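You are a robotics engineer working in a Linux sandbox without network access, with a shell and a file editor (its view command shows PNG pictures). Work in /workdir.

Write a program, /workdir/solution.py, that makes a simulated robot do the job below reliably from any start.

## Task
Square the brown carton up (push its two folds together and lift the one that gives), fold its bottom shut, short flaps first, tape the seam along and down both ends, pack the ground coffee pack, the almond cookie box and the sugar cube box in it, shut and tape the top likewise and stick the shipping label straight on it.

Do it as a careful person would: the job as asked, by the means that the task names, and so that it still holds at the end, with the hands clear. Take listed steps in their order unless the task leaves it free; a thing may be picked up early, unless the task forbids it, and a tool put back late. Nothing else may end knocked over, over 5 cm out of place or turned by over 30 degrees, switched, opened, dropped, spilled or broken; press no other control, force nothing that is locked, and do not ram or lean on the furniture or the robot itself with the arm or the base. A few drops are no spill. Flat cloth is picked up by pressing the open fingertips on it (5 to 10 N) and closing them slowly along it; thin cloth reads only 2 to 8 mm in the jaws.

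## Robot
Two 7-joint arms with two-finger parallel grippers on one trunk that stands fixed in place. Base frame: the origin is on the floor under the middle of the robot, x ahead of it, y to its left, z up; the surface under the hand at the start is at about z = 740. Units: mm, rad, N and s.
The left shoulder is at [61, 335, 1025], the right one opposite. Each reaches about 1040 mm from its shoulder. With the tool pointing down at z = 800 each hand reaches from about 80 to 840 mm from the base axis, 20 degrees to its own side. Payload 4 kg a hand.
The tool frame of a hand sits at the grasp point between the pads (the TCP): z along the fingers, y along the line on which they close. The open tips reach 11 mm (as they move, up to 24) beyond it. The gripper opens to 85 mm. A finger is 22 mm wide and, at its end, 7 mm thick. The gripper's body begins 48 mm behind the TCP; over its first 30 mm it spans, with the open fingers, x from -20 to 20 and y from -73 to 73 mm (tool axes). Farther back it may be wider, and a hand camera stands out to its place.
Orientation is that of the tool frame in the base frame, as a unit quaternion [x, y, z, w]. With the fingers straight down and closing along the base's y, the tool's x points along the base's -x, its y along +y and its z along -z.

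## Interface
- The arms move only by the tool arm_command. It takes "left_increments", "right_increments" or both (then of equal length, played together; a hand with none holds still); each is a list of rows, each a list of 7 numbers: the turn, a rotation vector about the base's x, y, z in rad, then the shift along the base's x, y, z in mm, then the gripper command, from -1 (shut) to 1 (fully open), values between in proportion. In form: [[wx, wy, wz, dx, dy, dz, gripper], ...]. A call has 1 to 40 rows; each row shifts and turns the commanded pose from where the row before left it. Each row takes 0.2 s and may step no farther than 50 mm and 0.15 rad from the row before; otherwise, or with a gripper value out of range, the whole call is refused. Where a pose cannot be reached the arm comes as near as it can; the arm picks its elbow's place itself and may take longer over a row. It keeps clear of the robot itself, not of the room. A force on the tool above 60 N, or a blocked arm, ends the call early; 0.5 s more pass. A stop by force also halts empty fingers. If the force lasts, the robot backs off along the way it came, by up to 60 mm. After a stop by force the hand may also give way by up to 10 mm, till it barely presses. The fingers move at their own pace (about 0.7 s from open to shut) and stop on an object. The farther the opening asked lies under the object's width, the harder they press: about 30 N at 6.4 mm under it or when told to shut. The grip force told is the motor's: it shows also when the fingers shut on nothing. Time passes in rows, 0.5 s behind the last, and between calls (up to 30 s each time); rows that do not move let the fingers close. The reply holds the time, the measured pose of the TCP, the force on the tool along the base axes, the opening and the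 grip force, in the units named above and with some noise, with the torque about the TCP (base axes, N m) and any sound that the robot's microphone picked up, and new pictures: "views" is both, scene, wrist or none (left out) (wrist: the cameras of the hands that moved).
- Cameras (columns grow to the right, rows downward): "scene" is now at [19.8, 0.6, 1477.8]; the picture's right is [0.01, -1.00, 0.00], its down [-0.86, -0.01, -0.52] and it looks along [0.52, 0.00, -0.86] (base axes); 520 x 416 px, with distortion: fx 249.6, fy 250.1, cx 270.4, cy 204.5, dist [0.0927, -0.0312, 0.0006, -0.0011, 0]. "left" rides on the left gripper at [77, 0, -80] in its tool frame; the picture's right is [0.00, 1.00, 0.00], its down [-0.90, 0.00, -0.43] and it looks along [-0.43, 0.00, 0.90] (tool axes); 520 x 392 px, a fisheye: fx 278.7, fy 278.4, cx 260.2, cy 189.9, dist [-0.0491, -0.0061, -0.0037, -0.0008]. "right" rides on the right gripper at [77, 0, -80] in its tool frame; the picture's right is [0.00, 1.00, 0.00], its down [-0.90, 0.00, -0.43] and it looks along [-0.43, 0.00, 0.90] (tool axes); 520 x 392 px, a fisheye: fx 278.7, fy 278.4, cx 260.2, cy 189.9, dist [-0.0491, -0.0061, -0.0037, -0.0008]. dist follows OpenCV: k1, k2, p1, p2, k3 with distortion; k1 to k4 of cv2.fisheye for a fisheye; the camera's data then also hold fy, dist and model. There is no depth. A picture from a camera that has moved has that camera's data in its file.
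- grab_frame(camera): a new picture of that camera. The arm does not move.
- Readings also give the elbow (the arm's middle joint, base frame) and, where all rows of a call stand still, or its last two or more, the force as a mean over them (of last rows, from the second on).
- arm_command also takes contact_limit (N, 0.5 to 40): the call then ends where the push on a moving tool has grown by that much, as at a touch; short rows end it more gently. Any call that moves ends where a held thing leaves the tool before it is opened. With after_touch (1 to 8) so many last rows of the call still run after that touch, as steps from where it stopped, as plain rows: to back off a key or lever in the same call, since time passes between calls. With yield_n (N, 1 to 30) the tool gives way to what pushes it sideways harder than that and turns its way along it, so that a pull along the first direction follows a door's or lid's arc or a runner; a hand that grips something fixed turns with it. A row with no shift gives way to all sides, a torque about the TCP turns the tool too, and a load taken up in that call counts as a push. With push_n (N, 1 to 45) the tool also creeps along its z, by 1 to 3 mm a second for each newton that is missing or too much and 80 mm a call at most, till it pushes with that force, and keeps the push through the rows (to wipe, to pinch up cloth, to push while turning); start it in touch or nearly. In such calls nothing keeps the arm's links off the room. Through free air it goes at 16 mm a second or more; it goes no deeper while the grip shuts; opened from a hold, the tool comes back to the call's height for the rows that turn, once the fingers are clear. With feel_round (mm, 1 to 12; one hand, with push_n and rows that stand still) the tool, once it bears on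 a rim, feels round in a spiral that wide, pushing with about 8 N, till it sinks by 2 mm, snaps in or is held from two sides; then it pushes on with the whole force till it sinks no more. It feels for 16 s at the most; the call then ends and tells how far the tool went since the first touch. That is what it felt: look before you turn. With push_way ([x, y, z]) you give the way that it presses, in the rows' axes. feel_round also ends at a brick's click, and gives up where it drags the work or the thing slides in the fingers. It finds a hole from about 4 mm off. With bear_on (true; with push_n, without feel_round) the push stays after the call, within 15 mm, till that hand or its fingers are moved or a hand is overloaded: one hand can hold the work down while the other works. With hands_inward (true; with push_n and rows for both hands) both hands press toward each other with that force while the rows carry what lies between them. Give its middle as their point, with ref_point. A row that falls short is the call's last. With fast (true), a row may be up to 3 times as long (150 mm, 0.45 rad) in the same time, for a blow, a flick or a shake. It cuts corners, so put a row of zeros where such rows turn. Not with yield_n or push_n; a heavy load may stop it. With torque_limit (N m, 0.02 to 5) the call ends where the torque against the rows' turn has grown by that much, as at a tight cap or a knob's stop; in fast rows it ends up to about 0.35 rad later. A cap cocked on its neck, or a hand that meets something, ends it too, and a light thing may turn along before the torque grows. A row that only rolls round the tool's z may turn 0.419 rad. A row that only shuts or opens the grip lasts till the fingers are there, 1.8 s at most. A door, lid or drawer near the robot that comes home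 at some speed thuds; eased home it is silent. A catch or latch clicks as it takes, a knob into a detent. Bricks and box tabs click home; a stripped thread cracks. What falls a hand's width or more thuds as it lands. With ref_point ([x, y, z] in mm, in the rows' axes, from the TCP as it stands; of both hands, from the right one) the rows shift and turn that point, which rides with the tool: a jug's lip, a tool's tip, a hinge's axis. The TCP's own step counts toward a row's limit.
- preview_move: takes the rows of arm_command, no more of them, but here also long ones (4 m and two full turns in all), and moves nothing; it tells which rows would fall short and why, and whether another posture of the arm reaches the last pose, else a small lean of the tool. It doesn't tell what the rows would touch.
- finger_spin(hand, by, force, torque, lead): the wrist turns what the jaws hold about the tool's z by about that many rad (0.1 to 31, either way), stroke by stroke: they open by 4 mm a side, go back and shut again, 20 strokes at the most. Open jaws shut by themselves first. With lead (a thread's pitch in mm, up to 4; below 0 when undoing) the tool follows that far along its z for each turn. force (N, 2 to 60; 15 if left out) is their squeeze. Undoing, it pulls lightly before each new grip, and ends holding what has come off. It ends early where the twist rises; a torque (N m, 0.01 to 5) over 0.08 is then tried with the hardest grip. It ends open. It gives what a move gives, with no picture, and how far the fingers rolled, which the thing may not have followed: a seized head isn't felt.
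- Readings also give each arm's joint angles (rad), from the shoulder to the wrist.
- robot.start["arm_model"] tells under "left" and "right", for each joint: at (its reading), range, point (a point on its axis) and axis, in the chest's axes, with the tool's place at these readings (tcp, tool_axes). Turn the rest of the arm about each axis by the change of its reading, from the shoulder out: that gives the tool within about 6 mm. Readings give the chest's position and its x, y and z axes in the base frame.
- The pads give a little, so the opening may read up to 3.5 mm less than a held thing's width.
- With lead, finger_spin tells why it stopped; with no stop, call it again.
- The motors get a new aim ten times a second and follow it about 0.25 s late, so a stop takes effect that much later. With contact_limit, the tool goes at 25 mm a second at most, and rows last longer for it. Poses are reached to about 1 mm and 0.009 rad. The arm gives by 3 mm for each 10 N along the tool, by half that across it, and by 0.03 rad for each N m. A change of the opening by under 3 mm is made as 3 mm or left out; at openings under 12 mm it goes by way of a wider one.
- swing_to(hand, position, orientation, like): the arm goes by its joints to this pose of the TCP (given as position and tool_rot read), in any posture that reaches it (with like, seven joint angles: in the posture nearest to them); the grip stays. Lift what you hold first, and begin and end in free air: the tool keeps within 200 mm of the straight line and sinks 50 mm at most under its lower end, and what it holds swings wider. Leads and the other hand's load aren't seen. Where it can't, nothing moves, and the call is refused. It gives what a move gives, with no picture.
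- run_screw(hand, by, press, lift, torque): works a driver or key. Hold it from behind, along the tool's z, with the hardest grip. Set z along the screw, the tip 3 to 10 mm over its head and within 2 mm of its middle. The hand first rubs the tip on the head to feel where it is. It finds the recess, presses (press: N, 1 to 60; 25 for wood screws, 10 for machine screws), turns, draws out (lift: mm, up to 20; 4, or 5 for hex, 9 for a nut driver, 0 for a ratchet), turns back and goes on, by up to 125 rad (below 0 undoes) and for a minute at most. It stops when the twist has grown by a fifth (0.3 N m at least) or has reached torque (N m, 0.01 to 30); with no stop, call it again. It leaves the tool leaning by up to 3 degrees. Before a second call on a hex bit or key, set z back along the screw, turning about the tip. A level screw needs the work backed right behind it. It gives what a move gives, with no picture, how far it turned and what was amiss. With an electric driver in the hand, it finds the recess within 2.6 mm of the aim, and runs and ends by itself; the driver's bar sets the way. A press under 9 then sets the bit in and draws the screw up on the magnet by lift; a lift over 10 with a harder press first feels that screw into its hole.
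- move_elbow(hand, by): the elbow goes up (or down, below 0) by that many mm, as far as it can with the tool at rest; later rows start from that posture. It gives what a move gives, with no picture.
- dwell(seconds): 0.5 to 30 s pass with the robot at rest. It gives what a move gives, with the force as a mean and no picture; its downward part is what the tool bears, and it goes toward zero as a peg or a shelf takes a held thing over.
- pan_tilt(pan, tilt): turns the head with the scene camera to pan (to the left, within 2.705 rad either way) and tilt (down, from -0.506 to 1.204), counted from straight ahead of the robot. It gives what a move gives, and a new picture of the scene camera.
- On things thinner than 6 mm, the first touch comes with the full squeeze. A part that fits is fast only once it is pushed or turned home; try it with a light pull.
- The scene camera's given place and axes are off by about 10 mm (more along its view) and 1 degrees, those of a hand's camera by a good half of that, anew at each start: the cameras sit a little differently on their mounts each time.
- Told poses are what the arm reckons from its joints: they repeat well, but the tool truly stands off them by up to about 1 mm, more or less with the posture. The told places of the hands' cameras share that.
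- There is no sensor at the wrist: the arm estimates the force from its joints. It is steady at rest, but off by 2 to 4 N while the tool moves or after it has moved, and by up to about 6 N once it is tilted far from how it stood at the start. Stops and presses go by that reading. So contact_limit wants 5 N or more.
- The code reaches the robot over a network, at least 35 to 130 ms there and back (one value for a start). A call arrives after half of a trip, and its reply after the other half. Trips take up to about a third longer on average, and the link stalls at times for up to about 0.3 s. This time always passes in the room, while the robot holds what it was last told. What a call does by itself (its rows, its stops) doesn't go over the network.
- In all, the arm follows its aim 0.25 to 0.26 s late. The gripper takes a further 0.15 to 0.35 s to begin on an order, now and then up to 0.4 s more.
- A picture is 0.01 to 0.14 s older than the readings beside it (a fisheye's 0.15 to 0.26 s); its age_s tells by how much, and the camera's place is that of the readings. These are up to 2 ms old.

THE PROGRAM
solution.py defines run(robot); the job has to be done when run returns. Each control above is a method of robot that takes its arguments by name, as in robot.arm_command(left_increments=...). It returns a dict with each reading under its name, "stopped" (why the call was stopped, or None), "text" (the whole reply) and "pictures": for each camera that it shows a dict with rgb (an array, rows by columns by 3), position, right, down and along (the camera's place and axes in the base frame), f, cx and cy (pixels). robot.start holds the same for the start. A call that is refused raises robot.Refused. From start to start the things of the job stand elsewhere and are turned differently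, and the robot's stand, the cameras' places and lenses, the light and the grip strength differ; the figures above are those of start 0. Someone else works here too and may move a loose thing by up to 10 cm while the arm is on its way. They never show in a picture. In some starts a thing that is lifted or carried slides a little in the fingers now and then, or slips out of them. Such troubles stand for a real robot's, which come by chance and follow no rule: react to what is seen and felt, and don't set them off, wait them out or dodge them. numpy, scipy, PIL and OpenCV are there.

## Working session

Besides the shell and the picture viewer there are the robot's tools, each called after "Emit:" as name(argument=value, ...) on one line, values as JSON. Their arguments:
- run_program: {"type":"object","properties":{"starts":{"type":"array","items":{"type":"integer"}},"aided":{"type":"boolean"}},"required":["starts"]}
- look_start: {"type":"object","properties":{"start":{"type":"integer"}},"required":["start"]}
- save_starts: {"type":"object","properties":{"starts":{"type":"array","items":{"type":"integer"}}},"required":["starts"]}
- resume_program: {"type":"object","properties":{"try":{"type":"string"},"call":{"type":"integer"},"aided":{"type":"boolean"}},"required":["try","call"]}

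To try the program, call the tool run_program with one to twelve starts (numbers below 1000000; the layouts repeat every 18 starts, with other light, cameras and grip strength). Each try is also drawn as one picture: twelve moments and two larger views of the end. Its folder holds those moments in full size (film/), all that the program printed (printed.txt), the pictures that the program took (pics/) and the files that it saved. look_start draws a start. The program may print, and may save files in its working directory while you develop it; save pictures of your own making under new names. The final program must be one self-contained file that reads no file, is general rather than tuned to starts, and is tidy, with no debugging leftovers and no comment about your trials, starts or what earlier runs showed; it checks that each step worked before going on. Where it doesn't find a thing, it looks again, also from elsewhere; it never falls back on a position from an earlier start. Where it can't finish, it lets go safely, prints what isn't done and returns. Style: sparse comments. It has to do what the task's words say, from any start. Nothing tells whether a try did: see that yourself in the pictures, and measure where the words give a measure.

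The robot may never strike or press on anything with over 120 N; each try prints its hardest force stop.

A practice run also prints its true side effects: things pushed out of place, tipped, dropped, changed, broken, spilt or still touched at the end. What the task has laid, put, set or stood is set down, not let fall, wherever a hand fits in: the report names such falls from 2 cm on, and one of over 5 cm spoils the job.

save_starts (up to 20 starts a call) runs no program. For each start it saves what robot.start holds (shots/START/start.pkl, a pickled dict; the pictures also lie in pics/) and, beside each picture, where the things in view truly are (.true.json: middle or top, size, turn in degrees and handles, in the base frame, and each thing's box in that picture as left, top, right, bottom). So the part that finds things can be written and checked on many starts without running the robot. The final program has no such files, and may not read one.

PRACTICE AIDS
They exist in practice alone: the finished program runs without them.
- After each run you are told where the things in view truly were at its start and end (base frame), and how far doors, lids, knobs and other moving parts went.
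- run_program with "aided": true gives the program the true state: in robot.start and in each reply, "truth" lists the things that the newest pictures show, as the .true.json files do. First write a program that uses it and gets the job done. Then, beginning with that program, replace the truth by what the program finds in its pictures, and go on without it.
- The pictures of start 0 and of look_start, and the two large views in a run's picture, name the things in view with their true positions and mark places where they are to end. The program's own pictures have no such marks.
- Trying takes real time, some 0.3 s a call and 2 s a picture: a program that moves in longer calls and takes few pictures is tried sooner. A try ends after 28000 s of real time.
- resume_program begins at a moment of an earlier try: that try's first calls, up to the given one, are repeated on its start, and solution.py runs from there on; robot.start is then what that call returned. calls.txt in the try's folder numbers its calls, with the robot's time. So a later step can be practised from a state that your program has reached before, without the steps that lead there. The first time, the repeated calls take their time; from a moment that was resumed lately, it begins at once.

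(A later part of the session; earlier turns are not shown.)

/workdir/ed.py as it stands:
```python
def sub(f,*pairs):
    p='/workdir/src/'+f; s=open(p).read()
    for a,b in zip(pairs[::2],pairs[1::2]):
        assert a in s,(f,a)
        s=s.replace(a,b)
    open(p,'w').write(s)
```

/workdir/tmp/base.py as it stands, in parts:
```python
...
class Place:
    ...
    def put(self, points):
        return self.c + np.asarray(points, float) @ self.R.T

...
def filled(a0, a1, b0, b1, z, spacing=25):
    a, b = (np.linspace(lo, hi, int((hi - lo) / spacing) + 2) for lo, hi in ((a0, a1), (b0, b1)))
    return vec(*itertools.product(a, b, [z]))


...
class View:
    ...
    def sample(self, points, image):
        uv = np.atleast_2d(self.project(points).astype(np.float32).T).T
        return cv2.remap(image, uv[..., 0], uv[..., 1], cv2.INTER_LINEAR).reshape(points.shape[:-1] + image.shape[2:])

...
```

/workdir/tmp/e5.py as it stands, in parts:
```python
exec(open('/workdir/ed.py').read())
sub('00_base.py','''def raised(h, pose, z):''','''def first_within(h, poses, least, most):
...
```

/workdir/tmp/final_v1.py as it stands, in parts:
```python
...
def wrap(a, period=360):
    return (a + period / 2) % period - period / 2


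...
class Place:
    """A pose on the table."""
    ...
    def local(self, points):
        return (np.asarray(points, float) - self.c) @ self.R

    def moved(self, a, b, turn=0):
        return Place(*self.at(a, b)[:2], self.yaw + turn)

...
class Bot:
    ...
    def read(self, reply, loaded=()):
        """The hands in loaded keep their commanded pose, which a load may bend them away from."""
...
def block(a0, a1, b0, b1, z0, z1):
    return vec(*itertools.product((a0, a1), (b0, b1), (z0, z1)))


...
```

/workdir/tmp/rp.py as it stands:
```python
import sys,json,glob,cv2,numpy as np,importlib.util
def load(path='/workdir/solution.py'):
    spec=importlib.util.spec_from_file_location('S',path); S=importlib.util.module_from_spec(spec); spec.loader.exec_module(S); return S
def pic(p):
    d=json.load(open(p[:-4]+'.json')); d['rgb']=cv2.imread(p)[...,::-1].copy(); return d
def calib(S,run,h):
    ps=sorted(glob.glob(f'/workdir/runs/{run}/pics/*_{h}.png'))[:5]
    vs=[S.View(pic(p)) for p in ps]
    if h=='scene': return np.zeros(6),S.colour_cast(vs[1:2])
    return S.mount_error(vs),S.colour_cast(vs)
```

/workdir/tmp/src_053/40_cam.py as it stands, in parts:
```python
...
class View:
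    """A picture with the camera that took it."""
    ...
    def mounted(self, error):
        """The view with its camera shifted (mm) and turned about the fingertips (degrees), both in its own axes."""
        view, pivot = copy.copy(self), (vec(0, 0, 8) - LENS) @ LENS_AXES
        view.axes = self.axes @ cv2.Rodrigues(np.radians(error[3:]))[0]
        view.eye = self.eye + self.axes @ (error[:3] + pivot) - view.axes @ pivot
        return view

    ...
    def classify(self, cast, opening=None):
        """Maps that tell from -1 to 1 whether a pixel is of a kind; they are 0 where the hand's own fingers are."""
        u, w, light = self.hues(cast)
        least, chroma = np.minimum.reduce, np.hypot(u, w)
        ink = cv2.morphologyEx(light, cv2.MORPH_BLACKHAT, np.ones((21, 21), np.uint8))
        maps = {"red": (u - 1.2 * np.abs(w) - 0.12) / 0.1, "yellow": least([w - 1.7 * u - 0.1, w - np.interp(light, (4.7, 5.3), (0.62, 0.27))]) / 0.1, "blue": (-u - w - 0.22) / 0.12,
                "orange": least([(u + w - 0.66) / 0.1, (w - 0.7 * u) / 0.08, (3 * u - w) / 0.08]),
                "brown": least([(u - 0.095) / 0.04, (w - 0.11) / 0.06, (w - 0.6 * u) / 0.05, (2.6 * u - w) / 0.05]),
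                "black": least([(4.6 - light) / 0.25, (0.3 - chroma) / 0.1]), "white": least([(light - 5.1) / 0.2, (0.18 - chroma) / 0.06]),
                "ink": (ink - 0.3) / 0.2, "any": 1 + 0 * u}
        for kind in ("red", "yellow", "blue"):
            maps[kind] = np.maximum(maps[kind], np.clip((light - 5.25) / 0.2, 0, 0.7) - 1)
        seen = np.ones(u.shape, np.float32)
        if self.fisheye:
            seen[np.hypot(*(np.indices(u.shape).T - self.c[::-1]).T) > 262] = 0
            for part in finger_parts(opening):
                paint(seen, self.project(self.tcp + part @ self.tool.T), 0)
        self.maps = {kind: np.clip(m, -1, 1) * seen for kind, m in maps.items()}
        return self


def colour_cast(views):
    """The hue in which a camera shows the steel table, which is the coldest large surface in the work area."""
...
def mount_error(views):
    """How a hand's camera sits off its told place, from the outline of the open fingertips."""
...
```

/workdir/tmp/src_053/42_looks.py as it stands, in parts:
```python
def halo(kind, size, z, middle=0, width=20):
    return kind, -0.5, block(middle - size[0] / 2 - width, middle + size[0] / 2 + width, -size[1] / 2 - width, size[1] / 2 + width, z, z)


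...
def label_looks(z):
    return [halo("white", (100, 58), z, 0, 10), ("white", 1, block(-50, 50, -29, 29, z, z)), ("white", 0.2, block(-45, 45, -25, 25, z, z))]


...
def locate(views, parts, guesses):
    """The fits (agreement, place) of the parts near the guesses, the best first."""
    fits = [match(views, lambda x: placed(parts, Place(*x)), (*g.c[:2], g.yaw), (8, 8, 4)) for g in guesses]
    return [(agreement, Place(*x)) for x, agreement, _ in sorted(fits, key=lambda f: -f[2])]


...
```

```bash
cd /workdir; grep -h "^#[0-9]* carry:.*STOP" runs/04[3-8]_*/log.txt runs/053_*/log.txt | awk '{print $2}' | sort | uniq -c; for d in runs/04[3-8]_* runs/053_*; do grep -v "^        q" $d/log.txt | grep -A2 "carry:.*STOP" | grep -l " give" >/dev/null && echo $d; done; sed -n 100,136p src/50_paths.py; cat src/60_plan.py
```

```text
      3 carry:1632
     14 carry:1638
     25 carry:1641
      1 carry:1644
      2 carry:1650
      1 carry:1652
     24 carry:1653
      3 carry:1656
     23 carry:1661
     24 carry:1665
      5 carry:1671
     25 carry:1680
runs/044_start226
runs/044_start227
runs/046_start237
runs/047_start249
runs/048_start252
runs/048_start267
runs/053_start270
runs/053_start271
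runs/053_start286
    return {h: Flap(h, box, box.at(0, 74 * s, rim), -box.e2 * s, 30, 48, (0.4, 0.4)) for h, s in SIDE.items()}


def holding_pose(box, rim, lift):
    """The open right hand along the carton, one finger on each short flap."""
    return tips_at(tool(-Z, -box.e2), box.at(0, -38, rim - 24 + lift), 85)


def span_pose(box, rim):
    """The open left hand across the seam, one finger on each long flap."""
    leaned = [tool(box.e1 * slope - Z, -box.e1) for slope in np.linspace(0, 0.25, 6)]
    return first_within("left", [touching(R, box.at(-50, 0, rim + 4), -Z, 85) for R in leaned], 0, 712)


def span_approach(box, rim):
    span = span_pose(box, rim)
    return [reaching("left", (span[0] + Z * 85 + box.e2 * 40, tool(-Z, -box.e1 - box.e2), 85)), reaching("left", shifted(span, Z * 55))]


def side_pose(box, rim):
    """The left hand on the left rim of the shut carton, clear of the seam."""
    return tips_at(tool(-Z - box.e2 * 0.9, -box.e2), box.at(0, 60, rim + 11), 85)


ROLLER, ROLLER_END, TAIL = vec(141, -50, 0), 113.5, 46
GUN_GRIP, FAR_LEAN, NEAR_LEAN = vec(-43, -17, 1), -12, -56


class Gun:
    """The tape gun as the right hand holds it: the TCP's place and axes in the gun's frame."""

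    def __init__(self, p=GUN_GRIP, droop=0):
        self.p, self.droop, self.R = p, droop, rot(Y, -droop) @ FORWARD

    def pose(self, box, a, z, lean, b=0):
        """The hand's pose with the roller at that place of the carton; lean 0 is nose down, below 0 nose ahead."""
        nose, back = -Z * cosd(lean) - box.e1 * sind(lean), box.e1 * cosd(lean) - Z * sind(lean)


def first_easy(arms, ranked, paths, enough=0.2, tries=14):
    """The first of the ranked (cost, place) whose paths the arms manage well, else the best of them."""
    top, choice = -9.0, None
    for cost, place in ranked[:tries]:
        ease = 9.0
        for h, path in paths(place):
            ease = min(ease, arms[h].best(path)[0], (STRETCH - max(norm(wrist(h, pose)) for pose in path)) / 100)
            if ease <= top:
                break
        dbg("   try %.0f %.0f %.0f cost %.0f ease %.2f" % (*place.c[:2], place.yaw, cost, ease))
        if ease > top:
            top, choice = ease, place
        if ease > enough:
            break
    if choice is None:
        raise Trouble("there is no room to work in")
    return choice


def spaced(ranked):
    """The ranked places without those that lie close to a better one."""
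    out = []
    for cost, place in sorted(ranked, key=lambda r: r[0]):
        if all(norm(place.c - p.c) + 4 * abs(place.yaw - p.yaw) > 28 for _, p in out):
            out.append((cost, place))
        if len(out) == 60:
            break
    return out


def squaring_place(arms, places):
    """Where the flat carton has to lie so that both hands fit at its folds."""
    flat = places["flat carton"]
    room, depth = Room({k: v for k, v in places.items() if k != "flat carton"}), ground(places)
    zero = Place(0, 0, 0)
    poses = [lifter_pose(zero, 0, 207), blocker_pose(zero, 17, 7), *opening_paths(zero)["right"][6:20:3]]
    hands = zero.local(np.vstack([hand_points(p) for p in poses]))
    hands = hands[hands[:, 2] < 90]
    rim, walls = np.vstack([outline(-100, 241, -121, 121, 5), filled(-60, 200, -80, 80, 5, 45)]), block(-60, 200, -45, 45, 0, 0)
    centre = flat.at(70, 0)
    options = [flat] + [Place(centre[0] + dx, centre[1] + dy, yaw).moved(-70, 0)
                        for dx in range(-240, 181, 20) for dy in range(-90, 91, 10) for yaw in range(-120, -59, 6)]
    ranked = []
    for group in (options[i:i + 200] for i in range(0, len(options), 200)):
        fingers, edges = (room.gap(np.array([o.put(points) for o in group])) for points in (hands, rim))
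        inside = depth(np.array([o.put(walls) for o in group])).min(-1)
        for o, f, e, d in zip(group, fingers, edges, inside):
            x, y, _ = o.at(70, 0)
            cost = 4 * max(0, 14 - f) + 20 * max(0, 4 - f) + 3 * max(0, -d) + 0.05 * abs(wrap(o.yaw + 88))**1.7 + 0.3 * max(0, 380 - x)
            cost += 0.8 * max(0, norm((o.at(140 - SHOVE, 0) - (61, 335, TABLE))) - 700)
            if o is not flat:
                cost += 15 + 5 * max(0, 10 - e) + 0.08 * norm(o.at(70, 0) - centre) + 0.1 * abs(wrap(o.yaw - flat.yaw))
            ranked.append((cost, o))
    least = min(4, room.gap(flat.put(rim))) - 6
    ranked = spaced((cost + 6 * max(0, least - room.gap(np.vstack([slide_place(flat, o, k).put(rim) for k in np.linspace(0, 1, 9)]))), o)
                    for cost, o in sorted(ranked, key=lambda r: r[0])[:250])

    def paths(o):
        tube = o.moved(170 - SHOVE, 0, 90)
        yield "left", opening_paths(o)["left"][::8]
        yield "right", opening_paths(o)["right"][2::8] + [bending_pose(o, 100, 30), bending_pose(o, 129)]
        for h in HANDS:
            yield h, [clamp_pose(h, tube, z, 90, gap, *STAND_HOLD) for z, gap in ((200, 45), (104, 45), (104, -6), (210, -6))]
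    return first_easy(arms, ranked, paths)


def slide_place(flat, goal, k):
    return flat.moved(70, 0).toward(goal.moved(70, 0), k).moved(-70, 0)


def working_place(arms, places, depth, rim):
    """Where the carton has to stand: clear of the things, its seam in the direction that suits the arm with the gun, and so far
    away that the gun's handle passes the shoulder."""
    room, zero = Room(places), Place(0, 0, 0)
    poses = [clamp_pose(h, zero, z, roll, gap, *hold) for h in HANDS for gap in (0, 30)
             for z, roll, hold in ((121, 180, STAND_HOLD), (121, 180, FLIP_HOLD), (55, 0, FLIP_HOLD))]
    hands = zero.local(np.vstack([hand_points(p) for p in poses]))
    hands = hands[hands[:, 2] < 110]
    gun = np.vstack([drum(112, 0, 32, rim - 60, rim - 30, 8), drum(150, 0, 32, rim - 60, rim - 30, 8), drum(200, 0, 30, rim + 20, rim + 90, 8)])
    body = filled(-104, 104, -74, 74, 5)
    ranked = []
    for x, y in itertools.product(range(420, 611, 10), range(-330, -89, 10)):
        yaw = math.degrees(math.atan2(y + 345, x - 60)) - (x - 495) * 0.065
        o = Place(x, y, yaw)
        near = min(room.gap(o.put(hands)), room.gap(o.put(gun)))
        cost = 2 * max(0, 45 - room.gap(o.put(body))) + 3 * max(0, 15 - near) + 20 * max(0, 3 - min(near, room.gap(o.put(body)) - 8))
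        cost += 0.3 * max(0, 110 - room.gap(o.put(body))) * (rim == RIM_UP)
        cost += 4 * max(0, 85 - depth(o.c)) + 0.15 * math.hypot(x - 485, y + 205) + 0.5 * max(0, math.hypot(x - 61, y - 335) - 715)
        handle = norm((o.at(-343, 0) - SHOULDER["right"])[:2])
        cost += 3 * max(0, 100 - handle) + 30 * max(0, 88 - handle)
        ranked.append((cost, o))

    def paths(o):
        for droop in (0, 36):
            yield "right", Gun(GUN_GRIP - X * droop * 0.4, droop).course(o, rim + 4, FAR_LEAN)
        yield "left", [*long_flaps(o, rim)["left"].approach(SPLAY if rim == RIM_UP else 30), span_pose(o, rim)]
    return first_easy(arms, spaced(ranked), paths, 0.15)


def labelling_place(arms, places, box):
    """Where the carton has to stand so that the left hand can hold the label level over it."""
    room = Room(places)
    ranked = [(0, box)]
    for dx, dy, yaw in itertools.product((0, 25, 50, 75), (0, -25, -50, -75), (5, 15, 25)):
        o = Place(box.c[0] + dx, box.c[1] + dy, yaw)
        hands = np.vstack([hand_points(clamp_pose(h, o, 55, 0, gap, *FLIP_HOLD)) for h in HANDS for gap in (0, 30)])
        if room.gap(hands) > 8 and room.gap(o.put(filled(-104, 104, -74, 74, 5))) > 20:
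            ranked.append((math.hypot(o.c[0] - 480, o.c[1] + 210) + abs(yaw - 15), o))
    return first_easy(arms, spaced(ranked), lambda o: [("left", label_path(places["label"], o))], 0.12)


def grasping(arms, room, place, size, then=()):
    """The hand, and the thing's place turned to suit it, for taking one of the goods and lifting it; None if it lies badly."""
    if room.gap(place.put(np.vstack([footprint(size, z) for z in (72, 110, 150, 175)]))) < 8:
        return None
    options = []
    for h, turned in itertools.product(HANDS, (place, place.moved(0, 0, 180))):
        path = [grasp_pose(turned, size, z) for z in (200, 130, 65, 0)]
        away = [norm(wrist(h, pose)) for pose in (path[0], *then)]
        if away[0] < 728 and room.gap(np.vstack([hand_points(p) for p in path])) > 6:
            options.append((5 * max(max(away), 690) + abs(roll_of(h, path[0][1]) + 50 * SIDE[h]) + 100 * (h == "right"), h, turned, path))
    return next(((h, turned) for _, h, turned, path in sorted(options, key=lambda o: o[0]) if arms[h].best(path)[0] > 0.08), None)


def dragging(arms, room, depth, place, size):
    """The hand, its axes and the shift with which one of the goods can be dragged to where it can be taken, or None."""
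    body = footprint(size)
    least = min(8, room.gap(place.put(body)) - 1)
    leans = [0 * X] + [way * slope for slope in (0.45, 0.8) for way in (X, -X, Y, -Y)]
    for length, heading in itertools.product((30, 50, 70, 90, 115, 150), (180, 150, 210, 120, 240, 90, 270, 60, 300, 30, 330, 0)):
        d = vec(cosd(heading), sind(heading), 0) * length
        goal = Place(*(place.c + d)[:2], place.yaw)
        if depth(goal.c) < min(depth(place.c), 10) or min(room.gap(place.put(body) + d * k) for k in (0.25, 0.5, 0.75, 1)) < least:
            continue
        if not grasping(arms, room, goal, size) or not grasping(arms, room, Place(*(goal.c - unit(d) * 12)[:2], place.yaw), size):
            continue
        options = []
        for h, roll, lean in itertools.product(HANDS, (0, -45, 45, -90, 90), leans):
            R = within_reach(h, place.at(0, 0, 130), tool(-Z + lean, rolled(h, roll)[:, 0]))
            path = [drag_pose(R, p, size, z) for p, z in ((place, 180), (place, 110), (place, 55), (place, 0), (goal, 0), (goal, 110), (goal, 180))]
            gap = min(room.gap(np.vstack([hand_points(p) for p in path])), 20)
            if gap > 5:
                options.append((norm(place.c - SHOULDER[h]) / 10 + 35 * norm(lean) + abs(roll) / 10 - 2 * gap, h, R, path))
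        for _, h, R, path in sorted(options, key=lambda o: o[0])[:24]:
            if arms[h].best(path)[0] > 0.08:
                return h, R, d
    return None


def spare_place(arms, h, room, depth, cloth, size):
    """A free place on the bare table where that hand can set one of the goods down, well away from the carton."""
    ranked, around = [], footprint(np.add(size, 40))
    for x, y, yaw in itertools.product(range(340, 661, 20), range(-40, 301, 20), (0, 35 * -SIDE[h], 70 * -SIDE[h])):
        o = Place(x, y, yaw)
        if depth(o.c) > -110 and depth(o.c - Y * 150) > 0:
            cost = 3 * max(0, 45 - room.gap(o.put(footprint(size)))) + 600 * cloth(o.put(around)) + max(0, -depth(o.c))
            ranked.append((cost + 0.4 * max(0, 100 - y) + 0.1 * abs(x - 480), o))
    for _, o in spaced(ranked):
        path = [grasp_pose(o, size, z) for z in (200, 130, 65, 0)]
        if room.gap(np.vstack([hand_points(p) for p in path])) > 10 and arms[h].best(path)[0] > 0.08 and grasping(arms, room, o, size):
            return o
    raise Trouble("there is no room to set the goods aside")
```

```bash
cd /workdir; for d in runs/044_start226 runs/048_start267 runs/053_start270 runs/053_start271 runs/053_start286; do echo $d;  grep -v "^        q" $d/log.txt | grep -B1 -A3 "carry:.*STOP" | grep -B3 " give" | cut -c1-150; done; grep -n "def carry" -A30 src/70_job.py | grep -n "give" 
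```

```text
runs/044_start226
#170 carry:1632 t=369 |l 460,-80,960 F1,6,1 w61 |r 491,-267,966 F-1,-3,-2 w57 STOP row 13 (right hand): the held thing left the tool; the commanded po
#171 carry:1632 t=370 |l 459,-80,960 F0,4,-0 w61 |r 492,-267,966 F-0,-2,-2 w60 STOP row 1 (right hand): the held thing left the tool; the commanded po
#172 carry:1632 t=371 |l 458,-82,962 F-4,25,1 w62 |r 493,-267,966 F4,-22,-1 w62
   give 25.0
runs/048_start267
   squeeze 23.5 at -6
#132 carry:1656 t=304 |l 466,-96,952 F-2,2,0 w59 |r 500,-282,960 F0,-2,-1 w59 STOP row 10 (right hand): the held thing left the tool; the commanded po
#133 carry:1656 t=306 |l 462,-84,963 F-6,22,1 w53 |r 494,-270,966 F6,-25,0 w61
   give 26.2
--
   squeeze 25.0 at -6
#276 carry:1656 t=595 |l 504,-137,833 F-2,0,2 w59 |r 518,-325,843 F3,-2,-1 w60 STOP row 5 (right hand): the held thing left the tool; the commanded po
#277 carry:1656 t=596 |l 504,-137,833 F-3,20,-2 w60 |r 517,-324,842 F3,-22,1 w62
   give 26.9
runs/053_start270
   squeeze 14.5 at -6
#54 carry:1671 t=130 |l 352,-61,1000 F1,6,0 w60 |r 349,-248,999 F0,-3,-3 w51 STOP row 10 (right hand): the held thing left the tool; the commanded pos
#55 carry:1671 t=132 |l 364,-66,999 F1,14,-1 w58 |r 364,-248,1000 F-0,-10,-3 w74
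   give 6.8
--
   squeeze 22.0 at -6
#138 carry:1671 t=311 |l 462,-78,962 F-1,2,-0 w59 |r 489,-266,964 F0,-2,-3 w59 STOP row 13 (right hand): the held thing left the tool; the commanded p
#139 carry:1671 t=312 |l 461,-81,963 F-2,23,1 w65 |r 488,-265,965 F2,-21,-2 w63
   give 22.4
#140 carry:1671 t=313 |l 460,-74,965 F-2,5,1 w56 |r 486,-262,968 F1,-3,-3 w59 STOP row 2 (left hand): the held thing left the tool; the commanded pose
#141 carry:1671 t=316 |l 457,-39,979 F-1,20,2 w63 |r 466,-221,981 F-0,-16,-3 w63
   give 14.9
runs/053_start271
#65 carry:1681 t=158 |l 492,-46,1004 F1,0,1 w59 |r 587,-342,1004 F-2,-4,-1 w60
#66 see_open:1648 t=162 |l 430,59,1004 F1,-0,2 w85 |r 457,-220,1122 F-0,-1,-1 w85
--
   give 20.1
#141 carry:1671 t=322 |l 466,-37,983 F0,3,-0 w57 |r 474,-221,982 F-3,-10,-1 w60 STOP row 7 (left hand): the held thing left the tool; the commanded po
#142 carry:1671 t=323 |l 468,-39,989 F0,20,4 w62 |r 478,-220,986 F-2,-26,-4 w62
   give 16.9
runs/053_start286
   squeeze 21.7 at -6
#141 carry:1671 t=322 |l 486,-100,959 F-2,8,2 w60 |r 512,-288,962 F3,-5,1 w51 STOP row 11 (left hand): the held thing left the tool; the commanded pos
#142 carry:1671 t=324 |l 479,-93,962 F-5,26,2 w62 |r 506,-278,965 F6,-26,2 w61
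   give 24.2
18:218-            dbg("   give %.1f" % bot.give())
20:220-            if bot.give() < 3 and not bot.last["stopped"]:
```

```bash
cd /workdir; sed -n 72,126p src/44_eyes.py; sed -n 1,61p src/45_truth.py | cut -c1-170; grep -n "def withdraw" -A52 src/70_job.py; cat ed.py mockall.sh
```

```text
        if name in GOODS:
            place = place.moved(0, 0, 180 * round((guess.yaw - place.yaw) / 180))
        return place if agreement > (0.2 if name in GOODS else 0.45) else None

    def carton(self, cam, guess, looks, *free, least=0.45):
        """The carton's place; looks makes its parts from the free numbers, each given as (usual value, spread)."""
        view, (values, spreads) = self.view(cam), np.reshape(free, (-1, 2)).T

        def fit(g):
            return match([view], lambda x: placed(looks(*x[4:]), Place(*x[:3]), x[3]), (*g.c[:2], g.yaw, 0, *values), (8, 8, 4, 2, *spreads), 50)[:2]
        x, agreement = fit(guess)
        if agreement < max(least, 0.65):
            others = map(fit, candidates(view, looks(*values), guess.c, 120, guess.yaw + np.arange(-30, 31, 10)))
            x, agreement = max([(x, agreement + 0.05), *others], key=lambda f: f[1])
        dbg_carton(self.bot, guess, x, agreement)
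        return Place(*x[:3]) if agreement > least else None

    def slip(self, h, name):
        """How far one of the goods has slid lengthwise in the hand (tool axes), and how much lower it hangs."""
        view, size = self.view(h), GOODS[name]
        p, R, _ = grasp_pose(Place(0, 0, 0), size)
        centre = Z * size[2] / 2

        def shape(x):
            moved = [(kind, weight, (points - centre) @ rot(Y, x[3]).T + x[:3] + centre + Z * TABLE) for kind, weight, points in LOOKS[name][1:]]
            return [(kind, weight, view.tcp + (points - p) @ R @ view.tool.T) for kind, weight, points in moved]
        x, agreement, _ = match([view], shape, (0, 0, 0, 0), (8, 1, 3, 5))
        dbg_held(self.bot, h, name, x, agreement)
        return (x[0] * R[0], max(0, size[0] / 2 * abs(sind(x[3])) - x[2])) if agreement > 0.3 else None

    def packed(self, h, name, box):
        """Tells whether the colour of one of the goods shows inside the carton."""
        view = self.view(h)
        area = (view.sample(box.put(filled(-95, 95, -65, 65, 55, 4)), view.maps[COLOUR[name]]) > 0).mean() * 190 * 130
        dbg("   packed %s %.0f" % (name, area))
        return area > 1200

    def taped(self, box, top):
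        """Tells whether tape, which has more colour than the card, lies all along the seam under the right hand's camera."""
        view = self.view("right")
        u, w, _ = view.hues()
        on, *beside = (view.sample(box.put(np.linspace((-90, b, top), (90, b, top), 19)), u + w) for b in (0, -45, 45))
        dbg("   taped", np.percentile(on - np.mean(beside, 0), (0, 20, 50)))
        return np.percentile(on - np.mean(beside, 0), 20) > 0.12

    def label(self, guess, z):
        """The place of the label, which is about z over the table, under the right hand's camera."""
        agreement, place = locate([self.view("right")], label_looks(z), [guess])[0]
        dbg_found(self.bot, "label", place, agreement)
        return place if agreement > 0.18 and norm(place.c - guess.c) < 50 else None

    def gun(self):
        gun, sharpness = gun_in_hand(self.view("right"))
        dbg_gun(self.bot, gun, sharpness)
        return gun if sharpness > 0.55 else None


def true_place(name, T):
    if name == "flat carton":
        t = T.get("brown carton")
        return t and Place(*t["centre"][:2], t["yaw"])
    t = T.get({"tape gun": "red tape gun", "label": "shipping label", "leaflet": "carton leaflet"}.get(name, name))
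    if not t:
        return None
    if name == "leaflet":
        return Place(*t["centre"][:2], t["yaw"] + 90).moved(-96, 0)
    return Place(*t["centre"][:2], t["yaw"] + 90 * (name == "label"))


def true_box(T, lying=False):
    f = T.get("brown carton")
    if not f:
        return None
    yaw = wrap(f["yaw"] + 90 * lying, 180)
    walls = [t for n, t in T.items() if n.endswith("wall")]
    if lying and walls:
        yaw = wrap(math.degrees(math.atan2(*walls[0]["axis"][1::-1])), 180)
    return Place(*f["centre"][:2], yaw).moved(0, -72)


class Eyes:
    """Stand-in that takes the pictures but reads the truth."""

    def __init__(self, bot):
        self.bot = bot

    def survey(self):
        T = {**KNOWN["K"][str(START[0] % 18)], **{t["name"]: t for t in self.bot.robot.start["truth"]}}
        self.first = {n: true_place(n, T) for n in BULK if n != "open carton"}
        return dict(self.first)

    def align(self, places):
        return self.first["leaflet"]

    def find(self, name, guess, cams):
        return guess

    def cloth(self, points):
        return 0

    def carton(self, cam, guess, *a, **k):
        return guess

    def slip(self, h, name):
        return 0 * Z, 0

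    def packed(self, *a):
        return True

    taped = packed

    def label(self, guess, z):
        return guess

    def gun(self):
        return Gun(GUN_GRIP - X * 0.4 * MOCK[0], MOCK[0])
626:    def withdraw(self):
627-        """Opens the hands that held something and lifts them."""
628-        hands, self.loaded = self.loaded, ()
629-        self.bot.play({h: [(*self.bot.aim[h], 85)] for h in hands}, settle=3)
630-        self.bot.play({h: [raised(h, shifted(self.bot.pose(h), Y * SIDE[h] * 40 * (len(hands) - 1)), SAFE)] for h in hands}, strict=False)
631-
632-    def let_go(self):
633-        """Sets down what the hands hold and takes them out of the way."""
634-        bot = self.bot
635-        if self.loaded:
636-            bot.play({h: [shifted(bot.pose(h), Z * (TABLE + 25 - bot.p[h][2]))] for h in self.loaded}, step=8, touch=8, strict=False)
637-            self.withdraw()
638-        for h in HANDS:
639-            bot.go(h, raised(h, bot.pose(h), SAFE + 60), strict=False)
640-        if self.gun and bot.width["right"] > 10:
641-            self.lower_gun()
642-        self.park(*HANDS)
643-
644-    def steps(self):
645-        return (("finding the things", lambda: (self.survey(), self.clear())), ("squaring the carton", self.square), ("standing it bottom up", self.stand),
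646-                ("folding the bottom", lambda: (self.spread(RIM_DOWN, 45), self.shut(RIM_DOWN, 30))), ("taping the bottom", lambda: self.tape(RIM_DOWN)),
647-                ("turning the carton over", self.flip), ("opening the top", lambda: self.spread(RIM_UP, 85)), ("packing", self.pack),
648-                ("folding the top", lambda: self.shut(RIM_UP, SPLAY)), ("taping the top", lambda: self.tape(RIM_UP)), ("labelling", self.label))
649-
650-
651-def run(robot):
652-    robot = dbg_robot(robot)
653-    job = Job(robot)
654-    steps = job.steps()
655-    for k, (_, step) in enumerate(steps):
656-        if dbg_stage(job, k, _): continue
657-        try:
658-            step()
659-        except Exception as trouble:
660-            dbg_fail(job, trouble)
661-            print("Stopped: %s. Not done: %s." % (trouble, ", ".join(name for name, _ in steps[k:])))
662-            with contextlib.suppress(Trouble, robot.Refused):
663-                job.let_go()
664-            dbg_end(job)
665-            return
666-    dbg_stage(job, len(steps), "end")
667-    dbg_end(job)
def sub(f,*pairs):
    p='/workdir/src/'+f; s=open(p).read()
    for a,b in zip(pairs[::2],pairs[1::2]):
        assert a in s,(f,a)
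        s=s.replace(a,b)
    open(p,'w').write(s)
#!/bin/bash
cd /workdir; python3 mk.py truth out=tmp/sol_mock.py >/dev/null || exit
(python3 mock.py ${1:-35} 0 2 4 6 8 10 12 14 16 > tmp/k1 2>&1 & python3 mock.py ${2:-0} 1 3 5 7 9 11 13 15 17 > tmp/k2 2>&1; wait); cat tmp/k1 tmp/k2 | sed -e 's/left/L/g;s/right/R/g' -e 's/ calls=[0-9]* cpu=[0-9]*//' | grep -v '^ *$' | cut -c1-200
```

```bash
cd /workdir; python3 - <<'E'
exec(open('/workdir/ed.py').read())
sub('40_cam.py','''"ink": (ink - 0.3) / 0.2, "any"''','''"paper": least([(light + ink - 4.75) / 0.2, (0.21 - chroma) / 0.06]), "ink": (ink - 0.3) / 0.2, "any"''')
sub('42_looks.py','''[halo("white", (100, 58), z, 0, 10), ("white", 1, block(-50, 50, -29, 29, z, z)), ("white", 0.2, block(-45, 45, -25, 25, z, z))]''',
'''[halo("paper", (100, 58), z, 0, 10), ("paper", 1, block(-50, 50, -29, 29, z, z))]''')
E
python3 mk.py final out=tmp/f2.py
cat > tmp/t3.py <<'E'
exec(open('/workdir/tmp/rp.py').read())
import re
A,B=load('/workdir/tmp/final_v1.py'),load('/workdir/tmp/f2.py')
runs=sorted(glob.glob('runs/04[78]_*')+glob.glob('runs/053_*'))[int(sys.argv[1])::2]
for run in runs:
    log=open(run+'/log.txt').read()
    m=re.findall(r'mount right \[(.*?)\] \[(.*?)\]',log)[-1]; err,cast=[np.array(x.split(),float) for x in m]
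    pics=sorted(p for p in glob.glob(run+'/pics/*.png') if not p.split('/')[-1].startswith('000'))
    seen=[json.loads(l) for l in open(run+'/seen.jsonl')]
    out=run[5:]
    items=[(d,p) for d,p in zip(seen,pics) if d['tag'].startswith('label<') and d['cam']=='right']
    neg=[(d,p) for d,p in zip(seen,pics) if d['tag'].startswith('taped<')][-1:]
    for k,(d,p) in enumerate(items[:3]+neg):
        box=A.Place(*d['box']); t=d['truth'].get('shipping label'); isneg=k>=len(items[:3])
        g=box.moved(0,38-20*(k==0 and not isneg)); z=(142,112,110,110)[k]
        out+=' |'
        for S in (A,B):
            v=S.View(pic(p)).mounted(err).classify(cast,d['opening'])
            a,pl=S.locate([v],S.label_looks(z),[S.Place(*g.c[:2],g.yaw)])[0]
            out+=' %.2f'%a
            if t and not isneg:
                T=S.Place(*t['centre'][:2],t['yaw']+90); out+='(%.0f,%.0f,%.1f)'%(*T.local(pl.c)[:2],S.wrap(pl.yaw-T.yaw,180))
    print(out,flush=True)
if sys.argv[1]=='0':
    S=B; vs=[S.View(pic(p)) for p in sorted(glob.glob('runs/054_start306/pics/*_right.png'))[:4]]
    v=S.View(pic('runs/054_start306/pics/336_right.png')).mounted(S.mount_error(vs)).classify(S.colour_cast(vs),85)
    print('306',S.locate([v],S.label_looks(142),[S.Place(493.5,-219,20).moved(0,18)])[0][0])
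E
(python3 tmp/t3.py 0 > tmp/k1 2>&1 & python3 tmp/t3.py 1 > tmp/k2 2>&1; wait); cat tmp/k1 tmp/k2 | sed 's/_start/_/'
```

```text
1849 lines
047_221 | 0.57(-2,0,1.0) 0.81(-2,1,2.3) | 0.66(-2,1,0.5) 0.86(-1,1,-0.5) | 0.72(-1,1,0.3) 0.89(-1,1,-0.3) | 0.49 0.84
047_233 | 0.65(-3,1,0.5) 0.84(-1,1,2.4) | 0.67(-0,1,0.2) 0.85(-0,1,0.3) | 0.70(-1,1,0.1) 0.87(-1,1,0.1) | 0.71 0.83
047_244 | 0.70(1,0,2.2) 0.87(1,0,2.1) | 0.77(2,0,-0.5) 0.89(2,0,-1.0) | 0.79(1,0,-0.2) 0.91(1,0,-0.3) | -2.00 0.83
047_246 | 0.52(-2,1,1.2) 0.84(-0,0,1.5) | 0.64(1,1,-0.2) 0.86(1,1,-0.2) | 0.68(1,1,-0.4) 0.88(1,1,-0.8) | 0.72 0.85
047_248 | 0.46(-3,0,1.5) 0.83(-2,1,3.6) | 0.74(-1,-1,0.3) 0.87(-0,-1,0.2) | 0.77(-0,-0,-0.0) 0.90(-1,-0,-0.3) | 0.63 0.84
047_250 | 0.65(-1,-1,3.1) 0.85(-1,-1,3.2) | 0.70(1,-1,-0.4) 0.87(1,-1,0.3) | 0.74(0,-1,0.4) 0.88(0,-1,0.0) | 0.66 0.83
048_252 | 0.48(-1,-2,1.6) 0.84(-0,-1,2.7) | 0.74(1,0,-0.9) 0.89(1,0,-0.9) | 0.78(1,-0,-0.4) 0.92(1,-0,-0.9) | 0.74 0.86
048_254 | 0.67(-0,-0,2.9) 0.87(-0,-1,2.4) | 0.66(1,0,-0.0) 0.84(1,0,0.8) | 0.68(0,0,-0.2) 0.87(0,0,0.2) | 0.70 0.83
048_256
048_259 | 0.58(-1,-0,3.0) 0.83(-2,0,2.3) | 0.70(0,2,0.1) 0.86(0,1,-0.8) | 0.77(0,1,-0.5) 0.90(0,1,-0.7) | 0.70 0.87
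048_261 | 0.71(-2,2,1.7) 0.87(-1,2,1.7) | 0.71(1,2,-0.1) 0.87(0,2,-0.2) | 0.77(0,3,-1.3) 0.89(-0,3,-0.7) | -2.00 0.82
048_266 | 0.63(-1,0,0.8) 0.84(-0,0,2.6) | 0.70(1,0,0.7) 0.88(1,0,1.0) | 0.74(1,-0,0.5) 0.90(1,-0,0.3) | 0.72 0.83
053_270 | 0.63(-1,-1,2.7) 0.84(-1,-0,3.1) | 0.69(2,-0,0.6) 0.88(1,0,-0.4) | 0.74(1,0,0.6) 0.89(1,0,-0.2) | 0.43 0.82
053_272 | 0.71(-1,-0,3.4) 0.88(-1,-0,3.5) | 0.64(2,-0,1.0) 0.85(1,0,0.1) | 0.62(1,-1,1.2) 0.86(1,0,0.0) | 0.69 0.83
053_274 | 0.69(-2,-1,2.7) 0.86(-2,-1,3.9) | 0.72(0,-1,1.1) 0.89(0,-1,0.2) | 0.77(0,-1,0.7) 0.90(-0,-1,-0.0) | 0.63 0.83
053_278 | 0.63(-0,0,1.7) 0.85(-0,1,2.5) | 0.71(1,-0,-0.0) 0.89(1,0,0.1) | 0.76(0,1,-0.3) 0.91(0,1,-0.3) | 0.68 0.83
053_281 | 0.69(-1,0,2.7) 0.86(-1,1,3.3) | 0.72(-1,1,-0.7) 0.86(-0,1,-0.1) | 0.74(-1,1,-0.2) 0.87(0,1,-0.1) | 0.72 0.87
053_286 | 0.68(-3,1,0.8) 0.87(-1,1,0.9) | 0.69(-0,1,0.7) 0.86(-0,1,-0.2) | 0.70(-1,0,-0.4) 0.88(-1,1,-0.6) | 0.74 0.86
306 0.8248482803953395
047_232 | 0.63(1,0,1.5) 0.84(0,0,1.5) | 0.68(2,1,0.2) 0.86(2,1,0.2) | 0.73(2,1,0.5) 0.89(2,1,0.4) | 0.71 0.83
047_240 | 0.64(-0,-0,2.4) 0.86(1,-0,2.8) | 0.68(1,-0,0.8) 0.88(1,0,0.0) | 0.72(1,-0,0.3) 0.89(1,-0,0.1) | 0.56 0.88
047_245 | 0.56(-0,2,1.0) 0.83(0,2,2.0) | 0.69(2,1,0.1) 0.87(2,1,-0.2) | 0.75(1,1,-0.2) 0.88(2,1,0.1) | 0.73 0.83
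047_247
047_249 | 0.67(-1,0,2.5) 0.85(-0,0,2.7) | 0.70(0,1,0.6) 0.87(0,1,-0.2) | 0.74(0,0,0.0) 0.90(0,1,-0.4) | 0.79 0.83
047_251 | 0.68(-1,-2,2.1) 0.86(-0,-1,2.2) | 0.74(1,-1,0.0) 0.89(2,-1,0.4) | 0.76(2,-1,0.5) 0.91(2,-1,0.4) | 0.66 0.83
048_253 | 0.61(-3,-1,1.7) 0.84(-2,0,2.8) | 0.64(-1,1,0.0) 0.84(-0,1,0.3) | 0.71(-1,1,0.1) 0.87(-1,1,0.2) | 0.69 0.85
048_255
048_257 | 0.67(-3,-2,1.9) 0.85(-2,-1,2.7) | 0.65(-1,-1,0.4) 0.85(-1,-1,0.5) | 0.70(-2,-1,0.6) 0.87(-1,-1,0.4) | -0.23 0.87
048_260 | 0.67(1,0,2.8) 0.86(2,0,2.9) | 0.78(4,1,0.1) 0.90(4,1,-0.4) | 0.81(3,1,-0.3) 0.91(3,1,-0.3) | 0.68 0.88
048_265 | 0.69(1,-0,1.9) 0.86(0,0,2.0) | 0.75(2,-0,0.4) 0.89(2,-0,-0.5) | 0.79(2,-0,-0.3) 0.90(2,-0,-0.3) | 0.71 0.83
048_267 | 0.76(-0,1,1.1) 0.89(-0,1,1.6) | 0.67(2,1,0.8) 0.85(2,1,0.4) | 0.71(2,1,0.6) 0.87(1,1,0.1) | 0.83 0.85
053_271 | -0.22(13,-8,-2.2) 0.70(12,-3,-3.0) | 0.13(-5,16,0.8) 0.83(-5,-12,5.8) | 0.82(-1,1,0.0) 0.92(-1,1,-0.2) | 0.64 0.83
053_273 | 0.67(-2,-2,2.7) 0.84(-2,-2,3.3) | 0.71(-1,-0,0.6) 0.87(-0,-0,-0.4) | 0.76(-0,-0,-0.4) 0.89(-0,-0,-0.1) | 0.63 0.82
053_276 | 0.62(0,-2,2.1) 0.84(1,-1,2.6) | 0.70(1,-0,-0.4) 0.87(2,-0,-0.2) | 0.72(2,-0,0.5) 0.88(3,-0,0.5) | 0.49 0.86
053_280 | 0.69(-4,-1,1.8) 0.87(-2,-0,2.5) | 0.69(-1,-1,0.4) 0.85(-1,-1,-0.2) | 0.74(-1,-1,-0.3) 0.87(-1,-1,-0.4) | 0.67 0.82
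053_282 | 0.61(0,1,2.3) 0.84(1,1,3.0) | 0.75(2,-0,0.2) 0.90(1,-0,-0.5) | 0.81(2,0,0.1) 0.92(2,1,0.3) | 0.74 0.87
053_287 | -2.00(10,-7,0.4) -2.00(-2,-2,5.1) | 0.72(-34,64,0.4) 0.83(-8,64,1.5) | -0.10(-42,26,22.8) -0.04(-34,39,9.1) | -0.48 0.18
```

```bash
cd /workdir; sed -i "s/            if t and not isneg:/            if isneg: out+='[%.0f]'%S.norm(pl.c-g.c)\n            if t and not isneg:/; s/items\[:3\]+neg):/items[:3]+neg):\n        if k<len(items[:3]): continue/" tmp/t3.py; python3 tmp/t3.py 1 | sed 's/.*|//' | tr '\n' ';'
```

```text
 0.71[68] 0.83[64]; 0.56[63] 0.88[63]; 0.73[67] 0.83[61];047_start247; 0.79[74] 0.83[67]; 0.66[66] 0.83[66]; 0.69[64] 0.85[61];048_start255; -0.23[64] 0.87[62]; 0.68[62] 0.88[67]; 0.71[73] 0.83[64]; 0.83[81] 0.85[71]; 0.64[62] 0.83[61]; 0.63[61] 0.82[62]; 0.49[65] 0.86[63]; 0.67[62] 0.82[60]; 0.74[67] 0.87[66]; -0.48[16] 0.18[17];
```

```bash
cd /workdir; python3 - <<'E'
s=open('tmp/t3.py').read()
s=s.replace("        if k<len(items[:3]): continue\n","").replace("for S in (A,B):","for S in (B,):").replace("            out+=' %.2f'%a\n","            out+=' %.2f i%.2f'%(a,(v.sample(pl.put(S.filled(-44,44,-23,23,z,2)),v.maps['ink'])>0).mean())\n").replace("if t and not isneg:","if 0:")
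open('tmp/t3.py','w').write(s)
E
(python3 tmp/t3.py 0 > tmp/k1 2>&1 & python3 tmp/t3.py 1 > tmp/k2 2>&1; wait); cat tmp/k1 tmp/k2 | sed 's/_start/_/' | awk '{print $4,$7,$10,$13}' | tr '\n' ';'
```

```text
i0.17 i0.14 i0.15 i0.01[64];i0.12 i0.08 i0.09 i0.00[61];i0.10 i0.06 i0.07 i0.00[61];i0.17 i0.18 i0.16 i0.00[64];i0.17 i0.14 i0.15 i0.00[63];i0.12 i0.16 i0.16 i0.00[62];i0.13 i0.12 i0.12 i0.00[65];i0.18 i0.18 i0.16 i0.00[63];   ;i0.17 i0.12 i0.12 i0.00[62];i0.14 i0.14 i0.09 i0.03[62];i0.15 i0.18 i0.19 i0.00[63];i0.18 i0.14 i0.17 i0.00[65];i0.13 i0.09 i0.13 i0.00[65];i0.14 i0.13 i0.13 i0.00[64];i0.15 i0.16 i0.12 i0.00[61];i0.12 i0.06 i0.09 i0.00[66];i0.14 i0.09 i0.10 i0.00[63];   ;i0.16 i0.17 i0.15 i0.00[64];i0.13 i0.10 i0.12 i0.00[63];i0.17 i0.18 i0.17 i0.00[61];   ;i0.15 i0.12 i0.14 i0.00[67];i0.12 i0.12 i0.13 i0.00[66];i0.15 i0.12 i0.13 i0.00[61];   ;i0.13 i0.13 i0.12 i0.00[62];i0.13 i0.05 i0.08 i0.00[67];i0.15 i0.10 i0.09 i0.00[64];i0.18 i0.18 i0.15 i0.00[71];i0.08 i0.12 i0.09 i0.00[61];i0.13 i0.09 i0.12 i0.00[62];i0.14 i0.11 i0.15 i0.00[63];i0.16 i0.15 i0.15 i0.00[60];i0.13 i0.13 i0.14 i0.00[66];i0.00 i0.00 i0.00 i0.02[17];
```

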